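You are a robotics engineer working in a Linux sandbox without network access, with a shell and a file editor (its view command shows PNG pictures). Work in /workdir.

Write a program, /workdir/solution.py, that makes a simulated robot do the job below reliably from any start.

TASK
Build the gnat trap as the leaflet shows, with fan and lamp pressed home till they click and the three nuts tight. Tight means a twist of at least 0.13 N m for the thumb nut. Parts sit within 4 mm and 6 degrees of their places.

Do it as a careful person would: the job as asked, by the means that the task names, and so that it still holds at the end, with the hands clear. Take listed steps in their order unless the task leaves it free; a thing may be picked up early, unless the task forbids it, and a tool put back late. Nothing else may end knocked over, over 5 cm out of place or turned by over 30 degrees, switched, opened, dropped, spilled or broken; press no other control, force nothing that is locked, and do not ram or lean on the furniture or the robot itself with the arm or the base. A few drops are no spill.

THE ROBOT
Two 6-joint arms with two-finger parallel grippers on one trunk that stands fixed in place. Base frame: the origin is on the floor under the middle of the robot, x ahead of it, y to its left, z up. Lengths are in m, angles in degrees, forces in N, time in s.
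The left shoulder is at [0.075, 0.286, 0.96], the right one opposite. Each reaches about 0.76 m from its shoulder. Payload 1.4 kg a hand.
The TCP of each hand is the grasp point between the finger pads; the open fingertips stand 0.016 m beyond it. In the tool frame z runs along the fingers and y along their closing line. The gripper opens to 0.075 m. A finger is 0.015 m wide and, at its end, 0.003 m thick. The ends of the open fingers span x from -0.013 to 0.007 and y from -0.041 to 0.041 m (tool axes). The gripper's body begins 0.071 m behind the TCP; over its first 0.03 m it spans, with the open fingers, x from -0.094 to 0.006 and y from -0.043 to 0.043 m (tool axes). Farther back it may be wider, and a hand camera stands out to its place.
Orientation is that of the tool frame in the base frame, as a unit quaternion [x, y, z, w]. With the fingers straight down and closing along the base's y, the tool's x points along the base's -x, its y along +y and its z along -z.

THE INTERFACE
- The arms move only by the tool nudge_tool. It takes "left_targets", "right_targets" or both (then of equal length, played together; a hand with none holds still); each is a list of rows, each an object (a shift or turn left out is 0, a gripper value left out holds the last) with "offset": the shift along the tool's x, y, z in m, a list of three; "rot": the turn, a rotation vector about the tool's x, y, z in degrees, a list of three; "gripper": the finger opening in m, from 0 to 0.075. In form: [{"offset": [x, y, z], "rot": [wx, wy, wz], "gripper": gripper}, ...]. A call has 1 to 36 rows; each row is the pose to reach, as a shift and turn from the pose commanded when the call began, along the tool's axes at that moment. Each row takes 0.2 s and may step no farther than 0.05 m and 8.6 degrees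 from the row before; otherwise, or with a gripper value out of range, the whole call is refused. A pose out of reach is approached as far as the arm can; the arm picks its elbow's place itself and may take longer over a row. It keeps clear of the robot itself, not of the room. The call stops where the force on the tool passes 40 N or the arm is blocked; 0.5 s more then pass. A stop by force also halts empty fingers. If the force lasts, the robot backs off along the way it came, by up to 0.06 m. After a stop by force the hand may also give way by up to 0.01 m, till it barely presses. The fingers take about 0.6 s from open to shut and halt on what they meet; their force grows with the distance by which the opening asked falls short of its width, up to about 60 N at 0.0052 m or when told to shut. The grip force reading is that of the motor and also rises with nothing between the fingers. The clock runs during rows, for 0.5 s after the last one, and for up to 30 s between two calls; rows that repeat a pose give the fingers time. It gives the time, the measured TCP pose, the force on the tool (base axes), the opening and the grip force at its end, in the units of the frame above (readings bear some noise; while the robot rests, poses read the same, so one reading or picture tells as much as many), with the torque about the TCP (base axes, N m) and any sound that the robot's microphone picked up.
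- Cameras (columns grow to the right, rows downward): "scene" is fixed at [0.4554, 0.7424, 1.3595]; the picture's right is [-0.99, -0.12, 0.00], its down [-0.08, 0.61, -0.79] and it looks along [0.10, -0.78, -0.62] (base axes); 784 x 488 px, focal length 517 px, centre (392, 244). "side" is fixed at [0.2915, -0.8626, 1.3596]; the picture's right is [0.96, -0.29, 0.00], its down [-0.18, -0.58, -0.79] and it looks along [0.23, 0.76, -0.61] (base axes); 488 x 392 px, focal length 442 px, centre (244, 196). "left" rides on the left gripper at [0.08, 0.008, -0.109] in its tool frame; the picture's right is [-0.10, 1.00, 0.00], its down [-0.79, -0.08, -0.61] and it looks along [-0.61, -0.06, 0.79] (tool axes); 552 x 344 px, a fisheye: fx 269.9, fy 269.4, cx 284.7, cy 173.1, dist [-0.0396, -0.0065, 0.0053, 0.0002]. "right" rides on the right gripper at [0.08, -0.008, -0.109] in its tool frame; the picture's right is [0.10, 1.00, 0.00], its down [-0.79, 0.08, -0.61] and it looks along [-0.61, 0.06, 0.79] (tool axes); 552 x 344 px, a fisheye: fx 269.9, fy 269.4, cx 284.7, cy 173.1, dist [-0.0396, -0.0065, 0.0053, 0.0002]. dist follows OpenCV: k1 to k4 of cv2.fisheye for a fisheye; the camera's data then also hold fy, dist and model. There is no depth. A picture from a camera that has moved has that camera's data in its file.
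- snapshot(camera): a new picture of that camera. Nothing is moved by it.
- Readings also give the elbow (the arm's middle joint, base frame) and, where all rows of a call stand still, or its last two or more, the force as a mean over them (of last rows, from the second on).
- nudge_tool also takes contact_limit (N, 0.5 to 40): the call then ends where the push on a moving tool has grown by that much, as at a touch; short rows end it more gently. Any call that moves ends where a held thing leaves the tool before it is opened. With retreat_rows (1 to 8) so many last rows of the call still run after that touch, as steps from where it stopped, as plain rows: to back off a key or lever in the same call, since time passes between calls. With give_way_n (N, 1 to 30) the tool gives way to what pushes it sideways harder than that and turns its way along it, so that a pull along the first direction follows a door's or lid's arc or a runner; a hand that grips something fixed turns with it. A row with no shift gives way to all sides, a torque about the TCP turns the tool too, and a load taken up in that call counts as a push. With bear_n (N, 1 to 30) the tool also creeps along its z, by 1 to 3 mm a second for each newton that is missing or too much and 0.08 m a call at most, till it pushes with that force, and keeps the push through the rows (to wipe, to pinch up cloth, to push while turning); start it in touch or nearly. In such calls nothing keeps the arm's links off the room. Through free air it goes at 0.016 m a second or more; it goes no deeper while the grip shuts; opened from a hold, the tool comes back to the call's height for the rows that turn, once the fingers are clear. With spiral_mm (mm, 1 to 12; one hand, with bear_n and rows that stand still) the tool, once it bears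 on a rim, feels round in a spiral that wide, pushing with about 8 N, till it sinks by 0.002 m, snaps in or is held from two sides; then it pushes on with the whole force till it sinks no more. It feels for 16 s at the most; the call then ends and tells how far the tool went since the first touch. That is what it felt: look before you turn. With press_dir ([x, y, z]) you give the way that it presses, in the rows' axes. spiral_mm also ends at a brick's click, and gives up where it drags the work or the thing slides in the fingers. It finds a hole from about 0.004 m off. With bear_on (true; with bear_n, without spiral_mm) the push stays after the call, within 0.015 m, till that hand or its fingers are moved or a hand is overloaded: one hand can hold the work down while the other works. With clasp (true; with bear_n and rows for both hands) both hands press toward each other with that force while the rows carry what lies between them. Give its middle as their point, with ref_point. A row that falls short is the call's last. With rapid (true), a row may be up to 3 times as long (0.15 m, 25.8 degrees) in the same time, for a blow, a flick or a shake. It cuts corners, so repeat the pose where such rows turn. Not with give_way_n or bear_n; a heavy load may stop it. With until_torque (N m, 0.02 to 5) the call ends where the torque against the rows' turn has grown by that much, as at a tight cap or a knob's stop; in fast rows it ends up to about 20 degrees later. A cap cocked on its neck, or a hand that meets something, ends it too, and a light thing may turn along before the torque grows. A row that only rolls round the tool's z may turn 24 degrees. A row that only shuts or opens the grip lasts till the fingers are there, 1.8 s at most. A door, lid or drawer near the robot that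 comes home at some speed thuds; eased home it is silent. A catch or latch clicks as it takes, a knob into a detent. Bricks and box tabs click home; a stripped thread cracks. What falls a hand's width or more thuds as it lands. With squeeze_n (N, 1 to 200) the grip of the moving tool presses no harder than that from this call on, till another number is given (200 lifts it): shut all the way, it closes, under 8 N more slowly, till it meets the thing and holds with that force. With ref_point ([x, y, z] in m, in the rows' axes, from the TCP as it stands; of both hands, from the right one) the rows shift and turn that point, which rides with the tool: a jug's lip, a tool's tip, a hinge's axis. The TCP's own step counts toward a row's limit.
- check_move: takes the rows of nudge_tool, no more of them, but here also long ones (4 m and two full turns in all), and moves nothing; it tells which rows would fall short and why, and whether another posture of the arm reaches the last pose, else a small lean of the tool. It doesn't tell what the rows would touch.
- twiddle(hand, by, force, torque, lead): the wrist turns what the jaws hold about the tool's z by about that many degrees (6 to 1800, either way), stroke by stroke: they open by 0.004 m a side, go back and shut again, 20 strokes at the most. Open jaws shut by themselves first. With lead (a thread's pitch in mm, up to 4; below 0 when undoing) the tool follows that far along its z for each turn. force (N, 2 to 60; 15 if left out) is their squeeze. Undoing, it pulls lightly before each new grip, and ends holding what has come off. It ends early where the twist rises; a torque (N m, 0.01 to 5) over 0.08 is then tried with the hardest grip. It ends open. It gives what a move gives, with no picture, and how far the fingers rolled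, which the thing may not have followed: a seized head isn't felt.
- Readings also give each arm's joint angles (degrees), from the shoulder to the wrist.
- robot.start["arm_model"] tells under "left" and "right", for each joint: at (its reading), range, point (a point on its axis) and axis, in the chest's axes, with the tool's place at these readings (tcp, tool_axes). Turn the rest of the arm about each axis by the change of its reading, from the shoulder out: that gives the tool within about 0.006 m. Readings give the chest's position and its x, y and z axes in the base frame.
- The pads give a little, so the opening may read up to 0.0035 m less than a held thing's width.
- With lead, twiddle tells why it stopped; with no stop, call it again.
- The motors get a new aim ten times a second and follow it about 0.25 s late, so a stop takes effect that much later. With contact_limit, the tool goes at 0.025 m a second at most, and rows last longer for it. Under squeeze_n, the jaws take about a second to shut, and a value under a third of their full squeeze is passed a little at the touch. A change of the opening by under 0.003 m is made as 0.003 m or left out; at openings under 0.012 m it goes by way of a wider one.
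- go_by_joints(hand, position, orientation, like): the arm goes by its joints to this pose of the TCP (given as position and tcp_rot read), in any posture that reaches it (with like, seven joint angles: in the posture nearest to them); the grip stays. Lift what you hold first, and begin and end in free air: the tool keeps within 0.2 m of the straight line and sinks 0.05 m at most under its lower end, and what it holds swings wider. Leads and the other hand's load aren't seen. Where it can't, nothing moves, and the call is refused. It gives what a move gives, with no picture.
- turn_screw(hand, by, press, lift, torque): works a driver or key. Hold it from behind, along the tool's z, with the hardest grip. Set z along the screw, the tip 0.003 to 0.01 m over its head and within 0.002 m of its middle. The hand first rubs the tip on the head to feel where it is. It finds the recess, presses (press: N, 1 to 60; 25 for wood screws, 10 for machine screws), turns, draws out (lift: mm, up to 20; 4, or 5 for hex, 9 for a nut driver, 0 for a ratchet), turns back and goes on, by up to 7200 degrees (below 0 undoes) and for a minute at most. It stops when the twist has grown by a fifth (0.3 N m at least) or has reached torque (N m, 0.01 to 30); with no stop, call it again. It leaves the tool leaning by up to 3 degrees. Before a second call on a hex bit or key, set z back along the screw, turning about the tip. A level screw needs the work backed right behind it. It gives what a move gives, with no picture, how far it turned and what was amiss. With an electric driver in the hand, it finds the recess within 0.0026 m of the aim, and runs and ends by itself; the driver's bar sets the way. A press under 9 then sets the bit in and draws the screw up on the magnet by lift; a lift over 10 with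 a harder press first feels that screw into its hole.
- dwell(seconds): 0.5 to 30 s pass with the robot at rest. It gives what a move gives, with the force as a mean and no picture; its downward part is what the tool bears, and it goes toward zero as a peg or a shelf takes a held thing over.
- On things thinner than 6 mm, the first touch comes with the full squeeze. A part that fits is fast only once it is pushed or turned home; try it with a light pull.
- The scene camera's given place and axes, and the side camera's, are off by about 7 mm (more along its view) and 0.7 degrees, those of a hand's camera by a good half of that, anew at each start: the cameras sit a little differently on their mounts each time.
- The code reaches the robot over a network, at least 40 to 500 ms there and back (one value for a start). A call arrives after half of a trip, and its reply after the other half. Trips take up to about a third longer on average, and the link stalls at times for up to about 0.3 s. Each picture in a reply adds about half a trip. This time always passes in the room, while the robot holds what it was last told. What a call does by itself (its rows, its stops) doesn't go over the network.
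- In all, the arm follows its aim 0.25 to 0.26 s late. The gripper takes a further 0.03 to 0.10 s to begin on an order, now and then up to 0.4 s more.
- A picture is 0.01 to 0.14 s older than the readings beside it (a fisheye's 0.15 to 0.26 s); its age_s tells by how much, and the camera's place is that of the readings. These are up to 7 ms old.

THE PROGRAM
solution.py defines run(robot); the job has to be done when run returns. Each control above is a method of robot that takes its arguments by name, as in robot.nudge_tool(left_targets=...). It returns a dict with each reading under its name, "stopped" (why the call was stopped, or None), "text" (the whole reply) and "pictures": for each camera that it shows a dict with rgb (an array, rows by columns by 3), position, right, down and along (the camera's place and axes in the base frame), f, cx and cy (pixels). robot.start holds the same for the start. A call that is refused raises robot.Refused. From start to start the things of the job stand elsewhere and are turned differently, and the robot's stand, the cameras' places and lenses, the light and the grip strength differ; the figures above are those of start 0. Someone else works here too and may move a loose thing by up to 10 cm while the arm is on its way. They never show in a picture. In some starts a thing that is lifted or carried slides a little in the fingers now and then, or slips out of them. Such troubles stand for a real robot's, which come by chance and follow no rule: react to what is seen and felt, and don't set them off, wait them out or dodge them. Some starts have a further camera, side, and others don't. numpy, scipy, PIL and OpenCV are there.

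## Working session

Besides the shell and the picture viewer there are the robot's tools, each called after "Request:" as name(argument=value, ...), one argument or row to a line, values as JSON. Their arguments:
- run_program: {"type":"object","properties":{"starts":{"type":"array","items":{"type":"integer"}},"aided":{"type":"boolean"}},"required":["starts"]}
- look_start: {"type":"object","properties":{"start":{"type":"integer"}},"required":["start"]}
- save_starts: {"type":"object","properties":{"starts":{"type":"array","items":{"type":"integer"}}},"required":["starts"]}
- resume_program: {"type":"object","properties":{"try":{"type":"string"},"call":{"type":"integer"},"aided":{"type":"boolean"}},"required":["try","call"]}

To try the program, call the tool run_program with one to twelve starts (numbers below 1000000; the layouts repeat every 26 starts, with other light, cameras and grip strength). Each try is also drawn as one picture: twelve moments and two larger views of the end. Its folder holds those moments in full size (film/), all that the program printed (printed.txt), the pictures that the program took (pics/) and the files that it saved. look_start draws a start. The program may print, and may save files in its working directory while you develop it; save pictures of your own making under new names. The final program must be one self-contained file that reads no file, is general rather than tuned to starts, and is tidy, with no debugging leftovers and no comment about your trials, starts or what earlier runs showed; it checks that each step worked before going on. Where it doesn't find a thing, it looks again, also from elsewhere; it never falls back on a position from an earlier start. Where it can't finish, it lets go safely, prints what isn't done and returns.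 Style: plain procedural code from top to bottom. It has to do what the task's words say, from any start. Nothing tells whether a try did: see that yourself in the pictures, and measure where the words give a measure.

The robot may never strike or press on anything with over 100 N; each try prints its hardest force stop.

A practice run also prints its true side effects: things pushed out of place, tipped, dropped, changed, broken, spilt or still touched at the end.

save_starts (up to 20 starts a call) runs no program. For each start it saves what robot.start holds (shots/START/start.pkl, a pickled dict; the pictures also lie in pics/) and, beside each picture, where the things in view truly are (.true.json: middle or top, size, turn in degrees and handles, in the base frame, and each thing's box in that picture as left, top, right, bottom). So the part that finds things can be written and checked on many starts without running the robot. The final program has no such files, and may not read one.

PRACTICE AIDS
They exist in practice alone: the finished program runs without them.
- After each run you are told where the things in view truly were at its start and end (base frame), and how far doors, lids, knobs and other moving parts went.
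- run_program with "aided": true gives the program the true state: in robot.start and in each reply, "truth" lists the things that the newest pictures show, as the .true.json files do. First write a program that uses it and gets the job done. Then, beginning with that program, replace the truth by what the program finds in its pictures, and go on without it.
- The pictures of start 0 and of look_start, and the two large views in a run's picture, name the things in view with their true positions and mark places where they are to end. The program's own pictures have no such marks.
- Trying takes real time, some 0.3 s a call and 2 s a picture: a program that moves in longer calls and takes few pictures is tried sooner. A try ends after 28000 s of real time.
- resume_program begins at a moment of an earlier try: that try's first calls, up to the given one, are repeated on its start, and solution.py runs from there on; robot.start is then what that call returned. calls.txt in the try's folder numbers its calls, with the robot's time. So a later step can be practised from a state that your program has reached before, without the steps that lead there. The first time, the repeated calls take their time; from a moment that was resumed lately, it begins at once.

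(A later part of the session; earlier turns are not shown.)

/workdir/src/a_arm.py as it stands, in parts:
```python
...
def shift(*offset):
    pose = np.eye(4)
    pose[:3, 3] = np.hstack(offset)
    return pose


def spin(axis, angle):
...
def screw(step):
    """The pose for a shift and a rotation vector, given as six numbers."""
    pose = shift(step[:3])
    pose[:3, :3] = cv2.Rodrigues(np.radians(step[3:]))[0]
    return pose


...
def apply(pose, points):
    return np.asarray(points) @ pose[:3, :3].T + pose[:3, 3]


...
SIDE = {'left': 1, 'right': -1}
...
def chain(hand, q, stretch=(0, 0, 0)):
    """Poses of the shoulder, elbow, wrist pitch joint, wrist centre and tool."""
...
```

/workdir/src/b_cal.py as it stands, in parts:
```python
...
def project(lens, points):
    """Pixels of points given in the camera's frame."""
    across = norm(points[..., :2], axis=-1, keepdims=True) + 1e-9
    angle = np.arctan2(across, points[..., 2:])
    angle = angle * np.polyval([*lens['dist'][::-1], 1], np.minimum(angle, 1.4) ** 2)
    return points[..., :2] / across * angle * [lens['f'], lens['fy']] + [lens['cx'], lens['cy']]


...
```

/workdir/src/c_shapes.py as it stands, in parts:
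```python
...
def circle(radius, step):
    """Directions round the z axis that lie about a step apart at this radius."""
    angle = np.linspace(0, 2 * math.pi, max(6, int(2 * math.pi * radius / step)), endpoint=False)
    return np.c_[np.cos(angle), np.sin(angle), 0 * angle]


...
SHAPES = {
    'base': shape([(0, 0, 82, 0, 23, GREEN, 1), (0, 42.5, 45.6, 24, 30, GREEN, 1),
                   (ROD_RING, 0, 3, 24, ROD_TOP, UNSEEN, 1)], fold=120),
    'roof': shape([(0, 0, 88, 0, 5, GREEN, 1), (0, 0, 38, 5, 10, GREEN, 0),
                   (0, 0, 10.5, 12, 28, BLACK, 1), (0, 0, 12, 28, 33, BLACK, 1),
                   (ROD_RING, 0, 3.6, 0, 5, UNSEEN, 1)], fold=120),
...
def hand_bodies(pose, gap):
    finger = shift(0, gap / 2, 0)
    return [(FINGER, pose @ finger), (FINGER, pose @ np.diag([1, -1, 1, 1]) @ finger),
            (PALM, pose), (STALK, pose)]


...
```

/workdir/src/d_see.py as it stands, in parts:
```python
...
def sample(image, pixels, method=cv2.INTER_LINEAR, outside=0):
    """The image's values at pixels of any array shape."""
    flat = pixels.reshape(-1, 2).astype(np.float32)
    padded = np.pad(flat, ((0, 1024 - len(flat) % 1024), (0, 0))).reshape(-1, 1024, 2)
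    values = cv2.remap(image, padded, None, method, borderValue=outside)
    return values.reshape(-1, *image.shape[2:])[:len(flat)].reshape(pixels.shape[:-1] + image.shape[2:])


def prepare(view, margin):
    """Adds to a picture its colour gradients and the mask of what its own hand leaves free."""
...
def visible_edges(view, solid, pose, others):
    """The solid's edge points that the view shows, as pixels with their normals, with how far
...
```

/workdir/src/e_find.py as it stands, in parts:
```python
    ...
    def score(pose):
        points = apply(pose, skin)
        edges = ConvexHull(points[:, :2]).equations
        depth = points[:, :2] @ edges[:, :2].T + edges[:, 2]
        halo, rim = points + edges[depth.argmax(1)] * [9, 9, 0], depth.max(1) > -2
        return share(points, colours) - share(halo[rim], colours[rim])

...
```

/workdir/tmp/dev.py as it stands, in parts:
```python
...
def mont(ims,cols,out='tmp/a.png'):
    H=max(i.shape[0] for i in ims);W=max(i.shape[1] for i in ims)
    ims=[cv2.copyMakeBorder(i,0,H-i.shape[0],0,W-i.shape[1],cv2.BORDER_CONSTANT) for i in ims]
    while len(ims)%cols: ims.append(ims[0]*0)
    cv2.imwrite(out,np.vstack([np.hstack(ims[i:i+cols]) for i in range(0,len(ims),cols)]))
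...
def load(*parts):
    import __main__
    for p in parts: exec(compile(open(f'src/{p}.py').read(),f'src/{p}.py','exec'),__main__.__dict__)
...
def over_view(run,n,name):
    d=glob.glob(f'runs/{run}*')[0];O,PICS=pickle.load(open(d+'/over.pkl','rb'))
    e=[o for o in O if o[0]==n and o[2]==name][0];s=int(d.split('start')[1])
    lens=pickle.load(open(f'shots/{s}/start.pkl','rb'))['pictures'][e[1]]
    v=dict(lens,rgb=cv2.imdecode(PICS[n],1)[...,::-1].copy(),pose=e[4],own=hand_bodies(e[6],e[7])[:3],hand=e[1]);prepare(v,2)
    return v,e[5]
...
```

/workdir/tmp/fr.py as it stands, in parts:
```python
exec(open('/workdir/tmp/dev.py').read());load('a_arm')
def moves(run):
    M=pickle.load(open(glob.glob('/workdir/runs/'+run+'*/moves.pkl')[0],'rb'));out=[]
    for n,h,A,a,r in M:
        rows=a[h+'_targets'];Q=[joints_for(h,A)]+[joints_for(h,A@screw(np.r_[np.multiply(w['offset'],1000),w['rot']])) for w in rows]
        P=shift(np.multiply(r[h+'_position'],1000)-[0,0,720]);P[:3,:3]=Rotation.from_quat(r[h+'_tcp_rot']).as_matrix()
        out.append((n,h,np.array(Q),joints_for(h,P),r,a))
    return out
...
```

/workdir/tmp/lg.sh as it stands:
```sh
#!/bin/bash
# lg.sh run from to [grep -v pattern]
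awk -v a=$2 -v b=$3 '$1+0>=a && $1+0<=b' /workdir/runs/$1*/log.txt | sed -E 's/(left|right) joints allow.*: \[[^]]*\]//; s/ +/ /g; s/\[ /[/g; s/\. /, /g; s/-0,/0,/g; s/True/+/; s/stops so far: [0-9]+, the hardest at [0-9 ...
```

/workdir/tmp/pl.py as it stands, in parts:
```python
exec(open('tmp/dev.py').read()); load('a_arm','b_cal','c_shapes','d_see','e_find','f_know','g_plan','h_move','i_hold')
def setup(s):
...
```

View /workdir/tmp/a.png

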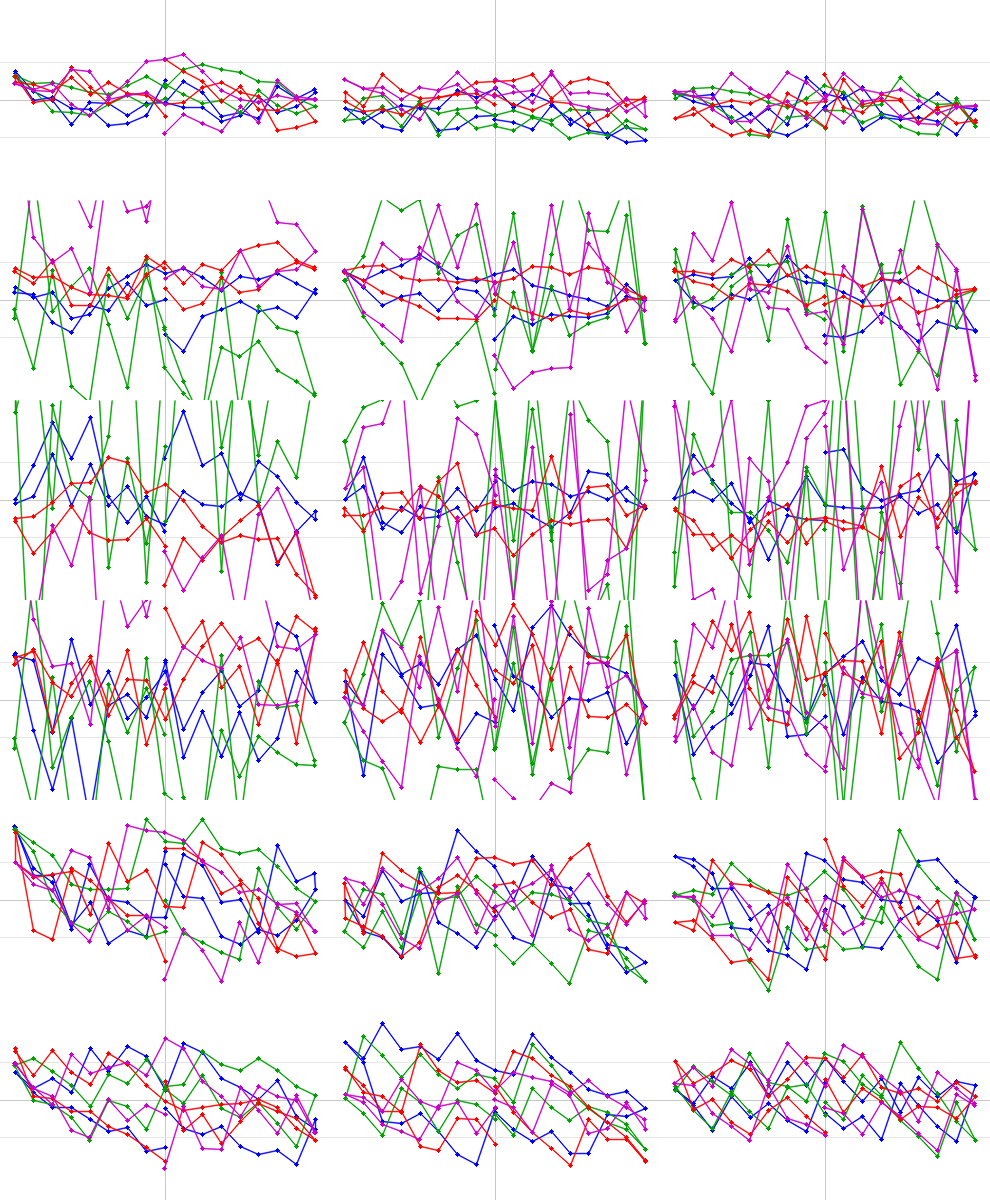

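```bash
cd /workdir && cat > tmp/fr2.py <<'EOF'
import sys;sys.argv=sys.argv[:1]
exec(open('/workdir/tmp/fr.py').read())
M=moves('024_start29');print(M[5][4])
big=[i for i,m in enumerate(M) if len(m[2])>8];starts=[i for i in big if i+1<len(M) and len(M[i+1][2])==3];print(starts)
for n,h,Q,q,r,a in M[starts[1]:starts[1]+36]:
    j=np.delete(r[h+'_joint angles'],2);d=chain(h,q)[-1]-chain(h,Q[-1])[-1]
    print(n,'%5.2f'%(Q[-1][0]-M[starts[1]][2][-1][0]),q-Q[-1],j-Q[-1],d[:3,3].round(1),r[h+'_wrist_force'])
print(Q[-1])
EOF
python3 tmp/fr2.py
```

```text
{'left_position': [0.598, 0.1, 0.9849], 'left_tcp_rot': [0.167, 0.752, -0.139, 0.622], 'left_wrist_force': [-4.0, 2.3, -0.3], 'left_torque': [-0.04, 0.0, -0.02], 'left_finger_gap': 0.075, 'left_finger_force': 0.0, 'left_joint angles': [18.7, 24.4, 0.0, 109.6, -33.2, 83.7, -1.2], 'left_elbow': [0.182, 0.2589, 1.1999]}
[2, 71, 141, 210]
72  0.00 [-0.17 -0.52  0.83 -0.38 -0.3  -0.09] [-0.15 -0.62  1.   -0.49 -0.32 -0.16] [-0.4  1.2  0.5] [-3.2, 1.8, -1.6]
73  0.00 [-0.18 -0.46  0.71 -0.31 -0.3  -0.1 ] [-0.15 -0.62  1.   -0.49 -0.32 -0.16] [-0.3  1.2  0.6] [-2.8, 1.7, -1.1]
74  0.13 [-0.2   0.05 -0.27  0.24 -0.42 -0.24] [-0.17 -0.14  0.07 -0.01 -0.35 -0.28] [0.3 0.9 0.7] [-2.4, 1.9, -1.9]
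75  0.25 [-0.12 -0.34  0.6  -0.42 -0.3   0.07] [-0.1  -0.17  0.35 -0.24 -0.27  0.09] [0.  0.2 0.3] [-5.9, 4.9, -2.2]
76  0.37 [-0.16  0.09 -0.27  0.13 -0.43 -0.05] [-0.22  0.31 -0.68  0.34 -0.4  -0.13] [0.4 0.1 0.5] [-3.6, 2.9, -1.5]
77  0.50 [-0.26 -0.23  0.79 -0.52 -0.56 -0.14] [-0.25 -0.32  1.   -0.69 -0.52 -0.16] [ 0.3  0.9 -1.6] [4.6, -2.6, 1.8]
78  0.62 [-0.22 -0.16  0.53 -0.33 -0.2  -0.04] [-0.27 -0.14  0.57 -0.31 -0.25 -0.08] [ 0.6  1.4 -1.1] [-1.9, 1.4, -0.7]
79  0.75 [-0.23 -0.12  0.39 -0.35 -0.23 -0.08] [-0.2  -0.37  0.85 -0.64 -0.37 -0.11] [ 1.1  1.2 -0.7] [-2.9, 2.2, -1.8]
80  0.88 [-0.13  0.56 -0.8   0.49 -0.39 -0.16] [-0.12  0.51 -0.68  0.44 -0.4  -0.23] [ 0.5 -0.  -1.3] [0.2, -0.2, 0.1]
81  1.00 [-0.2  -0.29  1.   -0.71 -0.54 -0.33] [-0.25 -0.12  0.8  -0.49 -0.52 -0.26] [ 0.2  0.5 -2. ] [3.4, -1.9, 1.0]
82  1.00 [-0.2  -0.29  1.   -0.71 -0.54 -0.33] [-0.15 -0.12  0.8  -0.49 -0.52 -0.26] [ 0.2  0.5 -2. ] [3.1, -2.0, 1.0]
83  0.88 [-0.18  0.8  -1.66  0.87 -0.45 -0.2 ] [-0.12  0.71 -1.38  0.64 -0.4  -0.23] [ 1.5 -0.3  0.8] [-3.5, 1.5, -1.5]
84  0.75 [-0.06  0.46 -0.56  0.29 -0.16 -0.15] [-0.1   0.43 -0.55  0.26 -0.17 -0.21] [ 0.6 -0.1 -1.4] [3.6, -1.8, 1.1]
85  0.62 [-0.07  0.46 -0.84  0.29 -0.13 -0.06] [-0.07  0.46 -0.83  0.29 -0.15 -0.08] [ 1.3 -0.4  0.1] [-6.2, 4.2, -2.2]
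86  0.50 [-0.07  0.87 -1.49  0.8  -0.01  0.06] [-0.05  0.78 -1.3   0.71 -0.02  0.04] [ 1.3 -0.1 -0.6] [-0.3, 0.2, -1.3]
87  0.37 [-0.14  0.3  -0.22  0.21  0.04  0.23] [-0.12  0.21 -0.08  0.14  0.    0.17] [ 0.5  1.1 -1.8] [3.8, -2.3, 1.5]
88  0.25 [-0.11 -0.33  0.98 -0.49  0.05  0.37] [-0.1  -0.27  0.95 -0.54  0.03  0.29] [-0.3  1.2 -1.8] [3.1, -1.9, 0.5]
89  0.12 [-0.07  0.58 -0.68  0.48 -0.06 -0.02] [-0.07  0.56 -0.53  0.39 -0.05  0.02] [ 0.4  0.4 -2.1] [2.3, -2.0, 1.6]
90 -0.00 [-0.1  -0.1   0.69 -0.33  0.06  0.14] [-0.05  0.08  0.4  -0.19  0.08  0.14] [ 0.   1.2 -2.5] [0.7, -1.5, 0.8]
91 -0.13 [-0.05  0.51 -0.89  0.53  0.15  0.17] [-0.02  0.71 -1.28  0.84  0.2   0.27] [ 0.8  0.4 -0.3] [-2.7, 2.3, -2.4]
92 -0.25 [-0.06  0.43 -0.42  0.21  0.02  0.08] [-0.1   0.33 -0.35  0.16  0.03  0.09] [ 0.7  0.3 -1.8] [3.0, -2.8, 1.5]
93 -0.38 [-0.09  0.18  0.15 -0.25  0.    0.17] [-0.07  0.26 -0.03 -0.11  0.05  0.22] [ 1.   0.3 -2.1] [2.4, -1.9, 1.3]
94 -0.50 [-0.02  0.68 -1.25  0.67  0.21  0.3 ] [-0.05  0.68 -1.2   0.61  0.18  0.24] [ 1.1  0.  -0. ] [-3.1, 1.7, -1.3]
95 -0.63 [-0.1   0.6  -0.7   0.36 -0.23  0.15] [-0.12  0.81 -1.08  0.54 -0.3   0.17] [ 0.7 -0.2 -2. ] [2.6, -1.4, 1.0]
96 -0.75 [ 0.03  0.69 -1.2   0.65  0.04  0.29] [ 0.    0.63 -1.15  0.56  0.03  0.29] [ 0.6 -0.8 -0.4] [-2.0, 1.7, -0.9]
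97 -0.88 [ 0.01  0.29 -0.19  0.17  0.07  0.42] [ 0.03  0.46 -0.63  0.49  0.05  0.42] [-0.1 -0.2 -1.8] [6.8, -3.6, 2.2]
98 -1.00 [-0.14  0.13  0.39 -0.15 -0.21  0.01] [-0.15  0.08  0.4  -0.19 -0.22  0.04] [ 0.1  0.8 -3.2] [-0.1, 0.1, -0.5]
99 -1.00 [-0.14  0.13  0.39 -0.15 -0.21  0.01] [-0.15  0.08  0.4  -0.19 -0.22  0.04] [ 0.1  0.8 -3.2] [0.5, 0.3, -0.6]
100 -0.88 [-0.12 -0.11  0.62 -0.4  -0.32 -0.09] [-0.07 -0.04  0.47 -0.31 -0.25 -0.08] [ 0.1  0.3 -1.9] [2.2, -1.1, 0.7]
101 -0.75 [-0.05 -0.29  0.68 -0.46 -0.08 -0.24] [ 0.   -0.17  0.35 -0.24 -0.07 -0.21] [ 0.1  0.4 -0.5] [-3.4, 2.6, -0.3]
102 -0.63 [-0.17 -0.42  1.19 -0.78 -0.32  0.07] [-0.12 -0.39  1.02 -0.66 -0.3  -0.03] [ 0.1  0.7 -1.8] [1.8, -0.4, 2.4]
103 -0.50 [-0.01 -0.7   1.63 -0.98  0.04 -0.01] [-0.05 -0.52  1.2  -0.69 -0.02 -0.06] [-0.6  0.6 -1.5] [2.2, -1.2, 0.8]
104 -0.37 [-0.23 -0.43  0.85 -0.44 -0.49 -0.21] [-0.17 -0.34  0.77 -0.41 -0.45 -0.18] [-0.1  1.2 -0.3] [0.0, -1.0, 1.4]
105 -0.25 [-0.09 -0.29  0.63 -0.46  0.09 -0.  ] [-0.1  -0.27  0.55 -0.44  0.13 -0.01] [ 0.6  1.  -0.2] [-1.5, 2.9, -1.2]
106 -0.13 [-0.19 -0.14  0.67 -0.46 -0.16 -0.03] [-0.22 -0.19  0.72 -0.46 -0.2  -0.13] [ 0.6  1.1 -1.8] [-3.2, 2.2, -2.1]
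107  0.00 [-0.16 -0.63  1.35 -1.03 -0.24 -0.13] [-0.15 -0.62  1.2  -0.89 -0.32 -0.16] [ 0.6  0.7 -0.5] [-5.5, 3.7, -3.8]
[31.45 47.52 39.7  62.79 90.72  1.26]
```

```bash
cd /workdir && cat > tmp/fr3.py <<'EOF'
import sys;sys.argv=sys.argv[:1]
exec(open('/workdir/tmp/fr.py').read())
for s in(26,29,30):
    M=moves(f'024_start{s}');big=[i for i,m in enumerate(M) if len(m[2])>8];starts=[i for i in big if i+1<len(M) and len(M[i+1][2])==3]
    for i in starts:
      for name,seg in(('sweep',M[i+1:i+36]),('rand',M[i+36:i+69])):
        seg=[m for m in seg if np.abs(m[2][-1]-m[2][0]).max()>.05];h=seg[0][1]
        E=np.array([(chain(h,m[3])[-1]-chain(h,m[2][-1])[-1])[:3,3] for m in seg])
        F=[]
        for m in seg:
            q=m[2][-1];J=np.array([(chain(h,q+d*.01)[-1]-chain(h,q)[-1])[:3,3]/.01 for d in np.eye(6)]).T
            F.append(np.c_[J*np.tanh((q-m[2][0])/.3),np.eye(3)])
        F=np.vstack(F);c=np.linalg.lstsq(F.T@F+np.diag([20]*6+[0]*3),F.T@E.ravel(),rcond=None)[0];R=(E.ravel()-F@c).reshape(-1,3)
        print(s,h[0],name,'mean',E.mean(0),'sd',E.std(0),'res',R.std(0),'w',c[:6])
EOF
python3 tmp/fr3.py
```

```text
26 l sweep mean [-0.08  0.37 -0.6 ] sd [0.5  0.54 0.87] res [0.49 0.52 0.53] w [-0.03 -0.2   0.03 -0.   -0.    0.  ]
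26 l rand mean [ 0.24 -0.02 -0.8 ] sd [0.88 0.99 1.06] res [0.82 0.97 0.8 ] w [-0.03 -0.08 -0.03 -0.05 -0.05 -0.02]
26 l sweep mean [-0.54  0.02 -0.65] sd [0.71 0.58 1.24] res [0.71 0.54 1.22] w [-0.05 -0.05 -0.    0.04  0.01 -0.  ]
26 l rand mean [-0.04  0.18 -0.45] sd [0.83 0.77 1.2 ] res [0.71 0.75 1.01] w [-0.04 -0.07  0.   -0.08  0.01 -0.07]
26 r sweep mean [ 0.33  0.33 -0.9 ] sd [0.7  0.49 1.39] res [0.61 0.45 0.52] w [ 0.02 -0.11 -0.22 -0.1   0.   -0.  ]
26 r rand mean [ 0.33  0.66 -0.58] sd [0.9 0.9 1.5] res [0.92 0.8  0.82] w [-0.02 -0.15 -0.02 -0.1  -0.1   0.  ]
26 r sweep mean [ 0.34  0.66 -0.39] sd [0.58 0.59 0.91] res [0.58 0.54 0.82] w [-0.05 -0.1  -0.02  0.04  0.02 -0.01]
26 r rand mean [ 0.08  0.44 -1.45] sd [0.84 0.78 1.21] res [0.76 0.73 1.13] w [-0.03 -0.05  0.02 -0.03 -0.11 -0.05]
29 l sweep mean [ 0.22  0.86 -0.79] sd [0.4  0.57 1.29] res [0.37 0.5  0.52] w [-0.07 -0.22 -0.07 -0.05  0.01 -0.  ]
29 l rand mean [ 0.47  0.69 -0.88] sd [0.7  0.65 1.1 ] res [0.65 0.62 0.77] w [-0.02 -0.09 -0.03 -0.1  -0.06 -0.  ]
29 l sweep mean [ 0.46  0.46 -1.08] sd [0.47 0.56 0.99] res [0.44 0.5  0.97] w [-0.03 -0.1   0.03  0.11  0.01 -0.  ]
29 l rand mean [ 0.32  0.4  -0.67] sd [0.5  0.75 0.96] res [0.46 0.53 0.72] w [-0.02 -0.07  0.01 -0.05 -0.15 -0.09]
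29 r sweep mean [ 0.07  0.11 -0.56] sd [0.29 0.47 1.32] res [0.29 0.35 0.54] w [-0.08 -0.26 -0.03 -0.03  0.01 -0.  ]
29 r rand mean [ 0.04  0.2  -0.67] sd [0.47 0.72 1.3 ] res [0.45 0.62 0.63] w [-0.03 -0.14  0.02 -0.14 -0.1  -0.02]
29 r sweep mean [-0.14  0.34 -0.86] sd [0.49 0.39 1.01] res [0.48 0.38 0.98] w [-0.02 -0.05 -0.02  0.01  0.01 -0.  ]
29 r rand mean [-0.28  0.17 -0.82] sd [0.78 0.71 1.16] res [0.75 0.62 0.97] w [-0.04 -0.08 -0.03 -0.01 -0.11 -0.04]
30 l sweep mean [ 0.15  0.57 -0.44] sd [0.46 0.45 1.37] res [0.46 0.43 0.7 ] w [-0.03 -0.24 -0.06 -0.04  0.   -0.  ]
30 l rand mean [-0.02  0.28 -0.5 ] sd [0.66 0.68 1.08] res [0.66 0.57 0.83] w [-0.01 -0.07 -0.01 -0.12 -0.12 -0.1 ]
30 l sweep mean [ 0.06  0.21 -0.12] sd [0.44 0.53 1.03] res [0.44 0.42 0.95] w [-0.07 -0.1  -0.01  0.05  0.02 -0.01]
30 l rand mean [0.13 0.44 0.03] sd [0.53 0.64 0.91] res [0.45 0.52 0.79] w [-0.04 -0.05 -0.02 -0.01 -0.06 -0.03]
30 r sweep mean [ 0.45 -0.28 -0.46] sd [0.31 0.42 1.09] res [0.31 0.42 0.39] w [-0.01 -0.19 -0.07 -0.04 -0.    0.  ]
30 r rand mean [ 0.12 -0.13 -0.37] sd [0.52 0.58 1.26] res [0.51 0.55 0.94] w [-0.02 -0.1  -0.01 -0.09 -0.03 -0.04]
30 r sweep mean [-0.23  0.01 -0.56] sd [0.59 0.63 1.04] res [0.49 0.5  0.94] w [-0.12 -0.09 -0.06 -0.02  0.03 -0.01]
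30 r rand mean [-0.11  0.03 -0.52] sd [0.69 0.66 0.97] res [0.65 0.57 0.82] w [-0.01 -0.07 -0.03 -0.05 -0.11 -0.02]
```

```bash
cd /workdir && W=150 tmp/lg.sh 023_start28 240 275 'find|see . base' | cut -c1-120 | tail -n 32; W=150 tmp/lg.sh 023_start30 606 618 'find|see . base' | cut -c1-150; for s in 28 29 30; do awk '/== step/{printf "\n%s %s: ",$4,$6} /miss/{printf "m"} /down/{printf "d"} /seen/{printf " %s",$0}' runs/023_start$s/log.txt | sed -E 's/ +/ /g' | cut -c1-150; done
```

```text
 249 r 3 t563 z198.3 F [-0.6 0.7 0.7] T0.01 gap14.9/26 
 249 down 132 [0, 0.2 0.9 0.2 -0.1 -0.1]
 250 r 5 t565 z175.2 F [-0.5 -0.3 1, ] T0.01 gap14.9/26 
 250 down 109 [0, 0.9 1, 0.2 -0.1 0, ]
 251 r 6 t567 z150.1 F [-0.7 0.2 0, ] T0.03 gap14.9/26 
 251 down 84 [-0.4 0.9 1.2 0.3 -0.3 -0.1]
 252 r 7 t569 z118.6 F [0.8 -0.4 0.1] T0.02 gap14.9/26 
 252 down 54 [0, 0.7 0.1 0.2 -0.3 -0.1]
 253 r 11 t572 z64.7 F [-7, -1.2 5.8] T0.00 gap14.9/26 
 253 down 0.0 [1.7 0.5 0.8 0.2 -0.6 -0.1]
 254 r 2 t573 z64.3 F [-0.2 0.3 2, ] T0.06 gap21.1/0 
 255 r 16 t577 z214.3 F [0.3 1.5 -0.8] T-0.01 gap21.1/0 
 256 see l short19 None 0.00 0 [0, 0, 0, 0, 0, 0.] chi 0
 257 see r short19 None 0.00 0 [0, 0, 0, 0, 0, 0.] chi 0
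 257 seen False [0, 0, 0, 0, 0, 0.]
 258 r 20 t583 z282.6 F [0.5 -0.8 -0.1] T-0.03 gap21.1/0 
 259 l 27 t589 z283.9 F [2.2 0.9 1.7] T-0.03 gap75.1/0 
 259 TROUBLE the short does not show at its seat 1444
 260 r 2 t590 z282.6 F [0.6 -0.1 -0.3] T0.00 gap31.0/0 
 260 TROUBLE 0.0751 is not a number from 0 to 0.075 67
 261 r 2 t592 z282.6 F [0.5 0.1 0.3] T0.02 gap41.0/0 
 261 TROUBLE 0.0751 is not a number from 0 to 0.075 67
 262 r 2 t593 z282.6 F [-0.1 0.4 0.3] T0.00 gap50.9/0 
 262 TROUBLE 0.0751 is not a number from 0 to 0.075 67
 263 r 2 t595 z282.8 F [0.7 0, 0.2] T-0.01 gap61.0/0 
 263 TROUBLE 0.0751 is not a number from 0 to 0.075 67
 264 r 2 t596 z282.8 F [-0.1 -0.7 -0.2] T-0.03 gap70.9/0 
 264 TROUBLE 0.0751 is not a number from 0 to 0.075 67
 265 r 2 t597 z282.8 F [-0.2 0.3 -0.5] T0.01 gap75.1/0 
 266 l 2 t599 z283.9 F [0.3 0.3 0.6] T0.02 gap75.1/0 
 267 r 2 t600 z282.9 F [-0.4 -0.8 0.9] T0.01 gap75.1/0 
 267 == end real 814 cpu 200
 606 see l duct + 0.62 273 [0.3 0.1 0, 0.1 0, 0.1] chi 2
 606 see l rotor None 0.40 121 [-0.7 0.1 0.3 0, -0.5 0.6] chi 3 0.50 125 [0.9 -6.4 0.9 -7.1 7.9 -7.7] chi 5
 606 miss [4.7 -1.4 -0.3 -0.3 -1, 0, ]
 607 l 2 t1367 z112.8 F [3.5 -1.1 1.4] T0.01 gap14.6/31 
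 608 see r duct + 0.64 129 [0, 0, 0, 0, 0, 0.] chi 0
 608 see r rotor + 0.53 19 [-1.1 0.7 -1.3 0, 0.2 -0.3] chi 3
 609 see l duct + 0.60 268 [0.1 0.1 -0.2 0, 0, 0, ] chi 2
 609 see l rotor None 0.40 122 [0.4 0.1 0.3 1.5 0, -0.7] chi 6 0.44 114 [-3.2 0.7 0.1 -2.5 -4.9 -11.6] chi 4
 609 miss [1.2 0.6 -0.1 0.1 -0.1 -0.2]
 610 l 2 t1369 z112.5 F [1.3 0.1 1, ] T0.02 gap14.6/30 
 611 l 6 t1371 z108.6 F [-0.5 3.1 12.8] T0.02 gap14.5/30 
 611 down 0.0 [3.8 -3.1 7.6 -1.1 -0.9 -0.2]
 612 l 3 t1372 z115.1 F [3.6 -0.9 -0.5] T0.03 gap14.5/30 
 612 TROUBLE the rotor does not go in 1430
 613 l 2 t1374 z115.1 F [3.5 -0.8 -0.5] T0.01 gap14.5/30 
 614 l 2 t1377 z113.6 F [2.4 -0.8 -0.6] T-0.02 gap29.5/0 
 615 l 2 t1378 z113.6 F [5.4 -2.3 0.5] T-0.09 gap39.5/0 
 616 l 5 t1380 z148.0 F [0.1 0.5 -0.6] T0.02 gap39.5/0 
 617 l 27 t1386 z277.8 F [-0.5 -1.5 -0.3] T0.01 gap39.5/0 
 618 r 2 t1388 z136.8 F [0.1 -0.6 -0.6] T-0.02 gap74.5/0 
m
0 cup: mmmd 73 seen True [ 1.4 0.2 -0.2 -1.1 1. -0. ]
1 lure: mmmdmd 114 seen True [-0.7 0.4 -0.1 1.5 0.5 -0. ]
2 short: mmmdmdmmmdddddd 171 seen True [ 0.4 -0.4 0.9 -1.9 0.5 -0. ]
3 short: mmmdmmdddddd 220 seen True [ 0.3 -0.5 -1.1 0.8 -0.4 0. ]
4 short: mmdddddd 257 seen False [ 0. -0. 0. 0. 0. 0.]
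m
0 cup: mmd 70 seen True [-0.1 -0.2 -0.4 -1.7 1.4 0. ]
1 lure: mmd 102 seen True [-0.1 -1.1 -0.9 0. 0.1 -0. ]
2 short: mmdddddd 139 seen True [ 0.3 0.1 -0. -0.9 -0.6 -0. ]
3 short: mmmdddmdddddd 186 seen True [-0.7 -0. 0.1 1.5 -0.5 -0. ]
4 short: mmmdddddd 226 seen True [-0.7 0.2 -0.5 0.1 -0.3 -0. ]
5 duct: mmmddddd 266 seen True [-0.6 -0.9 0.3 -0. 0. 0.1]
6 fan: mmmd 303 seen True [-0.6 0.2 1.1 -1.4 1.9 0.6]
7 fan's: 
8 grid: mmmd 378 seen True [ 0.7 -0.6 2. 0.2 -0.4 0. ]
9 lamp: mmmdmmmdmmdmmmdmmmdmmdmmmdmmmdm
9 lamp: m
9 lamp: mmmd 633 seen True [ 0.1 0.7 -0. -0.1 0.5 -0. ]
10 lamp's: m
10 lamp's: 
11 long: mddddd 751 seen True [ 1. -1.7 0.7 0.1 0.4 0. ]
12 long: mmmddddd 790 seen True [ 0.2 -0.9 0.4 0.2 -0.8 -0. ]
13 long: mmmddddd 829 seen True [ 0.9 0.6 2.4 0.9 0.7 -0. ]
14 roof: mmd 862 seen True [-0.2 -0.1 1.4 0.4 0.2 1.1]
15 nut: mm
15 nut: mm
15 nut: mm
15 nut: 
m
0 cup: mmd 70 seen True [-0.3 1.1 1.9 0.3 -1.1 -0. ]
1 lure: mmd 102 seen True [ 0.1 -0.2 -0.7 -1.7 4.8 0. ]
2 short: mmdddddd 139 seen True [ 0.5 0.4 -0.2 1.2 1.2 0. ]
3 short: mdddddd 174 seen True [-0. -0.6 1.2 0.7 -0.3 0. ]
4 short: mmdddddd 212 seen True [-2.4 0.6 0.6 0.6 -0.7 -0. ]
5 duct: m
5 duct: m
5 duct: mmmdddddd 362 seen True [-0.8 -0.8 0.8 -0.5 -0.4 -0. ]
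6 fan: mmmdmdmdmmmdmmmdmmmdmmmdmmmdm
6 fan: mmmdmmmdmmmdmmmdmdmmdmmmdmmmdm
6 fan: m
6 fan: m
6 fan: m
6 fan: 
```

```bash
cd /workdir && ls runs/023_start30/pics | head -4; cat runs/023_start30/pics/$(ls runs/023_start30/pics | grep json | grep left | head -1); cat > tmp/rv.py <<'EOF'
exec(open('/workdir/tmp/dev.py').read());load('a_arm','b_cal','c_shapes','d_see','e_find')
import json
RUNS={}
def run_of(run):
    if run not in RUNS:
        d=glob.glob('/workdir/runs/'+run+'*')[0];O,P=pickle.load(open(d+'/over.pkl','rb'));lens={}
        for h in SIDE:
            j=json.load(open(sorted(glob.glob(d+f'/pics/*{h}.json'))[0]));lens[h]={k:j[k] for k in('f','fy','cx','cy','dist')}
        RUNS[run]=O,P,lens
    return RUNS[run]
def view_at(run,n):
    O,P,lens=run_of(run);rec=[e for e in O if e[0]==n];e=rec[-1]
    v=dict(lens[e[1]],hand=e[1],rgb=cv2.imdecode(P[n],1)[...,::-1].copy(),pose=e[4],tool=e[6],own=hand_bodies(e[6],e[7])[:3],things={r[2]:r[5] for r in rec},before={r[2]:r[8] for r in rec},n=n)
    prepare(v,2);return v
def draw(v,solid,pose,z=3,others=(),size=(400,340),dots=True):
    p=visible_edges(v,solid,pose,others)[0];c=project(v,apply(inv(v['pose'])@pose,np.mean(solid['bounds'],0)))
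    A=np.array([[z,0,size[0]/2-z*c[0]],[0,z,size[1]/2-z*c[1]]]);im=cv2.warpAffine(v['rgb'][...,::-1].copy(),A,size,flags=cv2.INTER_CUBIC)
    for q in p@A[:,:2].T+A[:,2] if dots else (): cv2.circle(im,tuple(np.int32(q*16)),10,(0,0,255),-1,cv2.LINE_AA,4)
    cv2.putText(im,str(v['n']),(5,20),0,.6,(255,255,255),2);return im
EOF
cat > tmp/t1.py <<'EOF'
exec(open('/workdir/tmp/rv.py').read())
ims=[]
for run,name in(('023_start29','rotor'),('023_start30','rotor')):
    ns=[e[0] for e in run_of(run)[0] if e[2]==name];print(ns[:12])
    for n in ns[:3]:
        v=view_at(run,n);P=v['things'][name];d=norm((P-v['pose'])[:3,3]);ims.append(draw(v,SHAPES[name],P,d/50,dots=False))
for n,run in((385,'023_start29'),(387,'023_start29'),(644,'023_start29')):
    v=view_at(run,n);P=v['things']['lamp'];d=norm((P-v['pose'])[:3,3]);ims.append(draw(v,SHAPES['lamp'],P,d/45))
mont(ims,3)
EOF
python3 tmp/t1.py
```

```text
000_left.json
000_left.png
000_right.json
000_right.png
{"position": [0.2339, 0.1196, 1.0549], "right": [0.1031, 0.9946, 0.0008], "down": [0.7861, -0.082, 0.6126], "along": [0.6095, -0.0625, -0.7903], "f": 269.9, "cx": 284.7, "cy": 173.1, "fy": 269.4, "dist": [-0.0396, -0.0065, 0.0053, 0.0002], "model": "fisheye", "age_s": 0.178}[272, 274, 276, 280, 284, 287, 290, 291, 293, 294, 296, 297]
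[367, 369, 371, 375, 378, 381, 385, 386, 388, 389, 391, 392]
```

View /workdir/tmp/a.png

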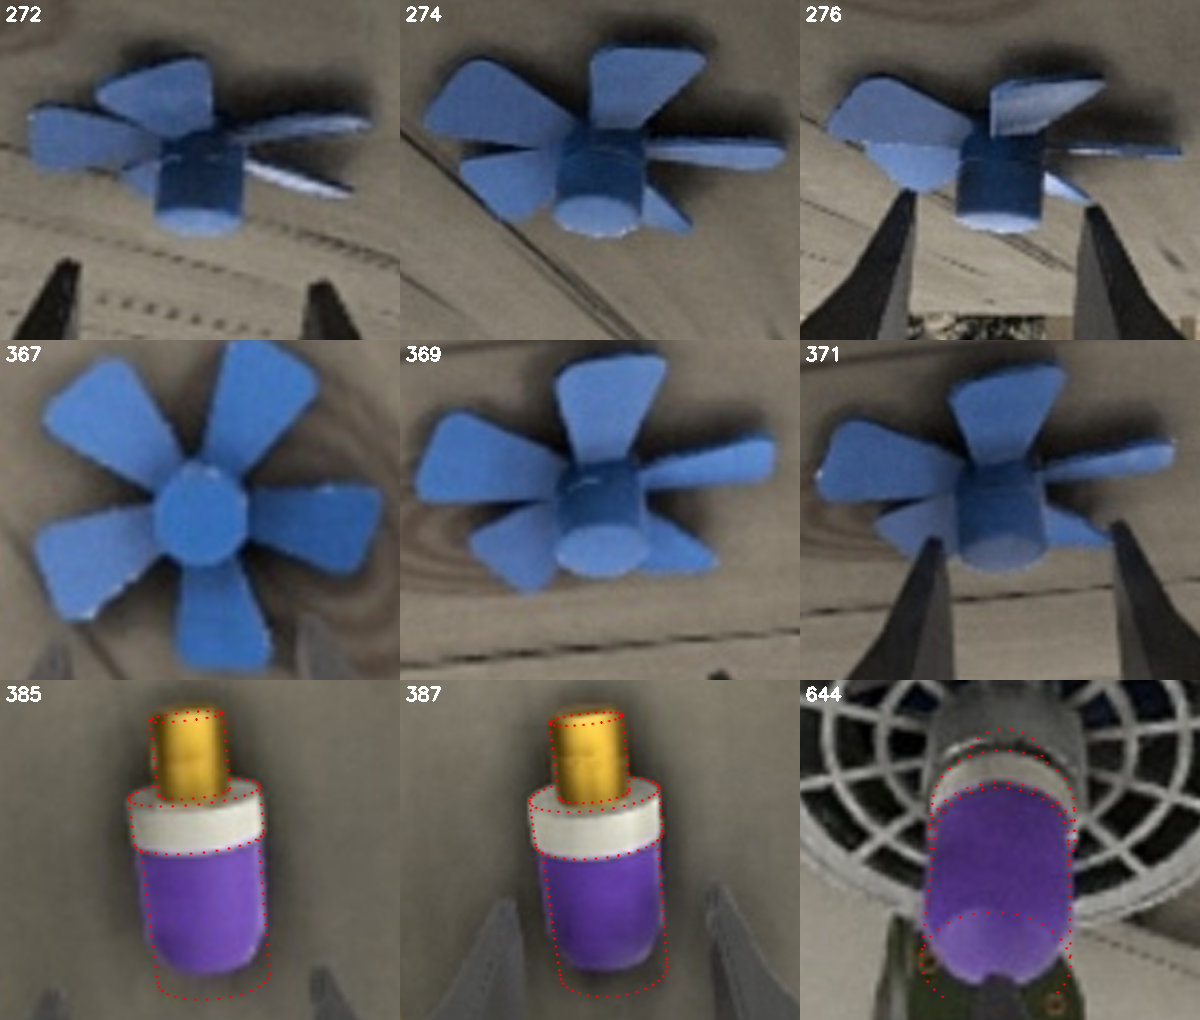

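```bash
cd /workdir && cat > tmp/t2.py <<'EOF'
exec(open('/workdir/tmp/rv.py').read())
from scipy.optimize import least_squares
def boundary(v,name,score,thr,K=4):
    P=v['things'][name];c=project(v,apply(inv(v['pose'])@P,SHAPES[name]['corners']));lo=np.floor(c.min(0)-8).astype(int).clip(0);hi=np.ceil(c.max(0)+8).astype(int)
    s=score(v['rgb'][lo[1]:hi[1],lo[0]:hi[0]].astype(float));s=cv2.resize(s,None,fx=K,fy=K,interpolation=cv2.INTER_CUBIC)
    m=np.uint8(s>thr(s));cs=cv2.findContours(m,cv2.RETR_LIST,cv2.CHAIN_APPROX_NONE)[0];p=np.vstack([c[:,0] for c in cs if len(c)>40])
    p=(p+.5)/K-.5+lo;p=p[::max(1,len(p)//250)];f=cv2.erode(v['free'],np.ones((5,5)))
    return p[sample(f,p,cv2.INTER_NEAREST)>0]
def sd(p,hulls):
    return np.min([(p@e[:,:2].T+e[:,2]).max(1) for e in [ConvexHull(h).equations for h in hulls]],0)
def rotor(s):
    r0,w0,r1,w1,r2,w2,al,zc,th,hr,hh=s
    pts=np.array([(r,k*w,t*th/2) for r,w in((r0,w0),(r1,w1),(r2,w2)) for k in(-1,1) for t in(-1,1)])
    b=apply(shift(0,0,zc)@spin(X,al),pts)
    return [apply(spin(Z,72*i),b) for i in range(5)]+[np.vstack([circle(8,1.5)*hr+[0,0,z] for z in(0,hh)])]
V=[view_at(r,n) for r,ns in(('023_start29',(272,274,276)),('023_start30',(367,369,371,516,518,520))) for n in ns]
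B=[boundary(v,'rotor',lambda c:c[...,2]-c[...,0],lambda s:(np.percentile(s,20)+np.percentile(s,90))/2) for v in V]
s0=np.array([7,4.5,29,8,31.5,6,25,5,1.5,8,20.])
def res(x):
    out=[(x[:11]-s0)/[.01,3,3,3,3,3,20,3,2,.1,2]*.3]
    for i,(v,p) in enumerate(zip(V,B)):
        d=x[11+6*i:17+6*i];T=inv(v['pose'])@v['things']['rotor']@screw(d)
        out+=[sd(p,[project(v,apply(T,h)) for h in rotor(x[:11])])*.5,d/[2,2,.7,.4,.4,8]]
    return np.hstack(out)
r=least_squares(res,np.r_[s0,np.zeros(6*len(V))],loss='cauchy',f_scale=.3,diff_step=None,max_nfev=40);print(r.x[:11],np.median(np.abs(r.fun))*2);print(r.x[11:].reshape(-1,6))
ims=[]
for i,v in enumerate(V[:6]):
    P=v['things']['rotor']@screw(r.x[11+6*i:17+6*i]);z=norm((P-v['pose'])[:3,3])/55;im=draw(v,SHAPES['rotor'],P,z,dots=False);c=project(v,apply(inv(v['pose'])@P,np.mean(SHAPES['rotor']['bounds'],0)))
    for h in rotor(r.x[:11]): cv2.polylines(im,[cv2.convexHull(np.int32(((project(v,apply(inv(v['pose'])@P,h))-c)*z+[200,170])*16))],True,(0,0,255),1,cv2.LINE_AA,4)
    ims.append(im)
# lamp
def lamp(s):
    z1,H,r1=s;a=np.linspace(0,np.pi/2,6)
    return [np.vstack([circle(10,2)*(r1+(10-r1)*np.cos(t))+[0,0,z1+(H-z1)*np.sin(t)] for t in a]+[circle(10,2)*10+[0,0,21]])]
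L=[view_at('023_start29',n) for n in(383,385,387,538,540,542,633,643,657,708,717)]
def lb(v):
    p=boundary(v,'lamp',lambda c:c[...,2]-c[...,1],lambda s:(np.percentile(s,20)+np.percentile(s,95))/2);T=inv(v['pose'])@v['things']['lamp'];a,b=project(v,apply(T,[[0,0,21],[0,0,47]]))
    return p[(p-a)@(b-a)/((b-a)@(b-a))>.45]
B=[lb(v) for v in L]
def res(x):
    return np.hstack([sd(p,[project(v,apply(inv(v['pose'])@v['things']['lamp'],h)) for h in lamp(x)]) for v,p in zip(L,B)])
r=least_squares(res,[38,45,3],loss='cauchy',f_scale=.7);print(r.x,np.median(np.abs(r.fun)))
for v in L[1],L[7],L[9]:
    P=v['things']['lamp'];z=norm((P-v['pose'])[:3,3])/40;im=draw(v,SHAPES['lamp'],P,z,dots=False);c=project(v,apply(inv(v['pose'])@P,np.mean(SHAPES['lamp']['bounds'],0)))
    for h in lamp(r.x): cv2.polylines(im,[cv2.convexHull(np.int32(((project(v,apply(inv(v['pose'])@P,h))-c)*z+[200,170])*16))],True,(0,0,255),1,cv2.LINE_AA,4)
    ims.append(im)
mont(ims,3)
EOF
time python3 tmp/t2.py
```

```text
[ 7.    4.27 27.72  9.52 32.07  7.14 16.6   2.78  1.17  7.32 17.6 ] 0.30156782408607086
[[-1.78  0.1   3.05 -0.01  0.4  -2.09]
 [ 1.45  1.39  0.92 -0.15 -0.17 -2.56]
 [ 1.07  1.34  1.52  0.23 -0.31 -1.69]
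 [-0.27 -0.13 -0.01  0.   -0.02  3.49]
 [-0.03 -0.07  1.57  0.04  0.42  3.75]
 [ 0.61 -0.5   0.8   0.03  0.02  3.67]
 [-0.32 -0.08 -0.01  0.01 -0.03  3.61]
 [-0.14 -0.1   1.63  0.03  0.55  3.37]
 [ 1.21 -0.86  0.21 -0.09  0.12  3.22]]
[37.34 44.81  2.58] 0.49126490677136303
real	0m6.038s
user	0m8.224s
sys	0m0.160s
```

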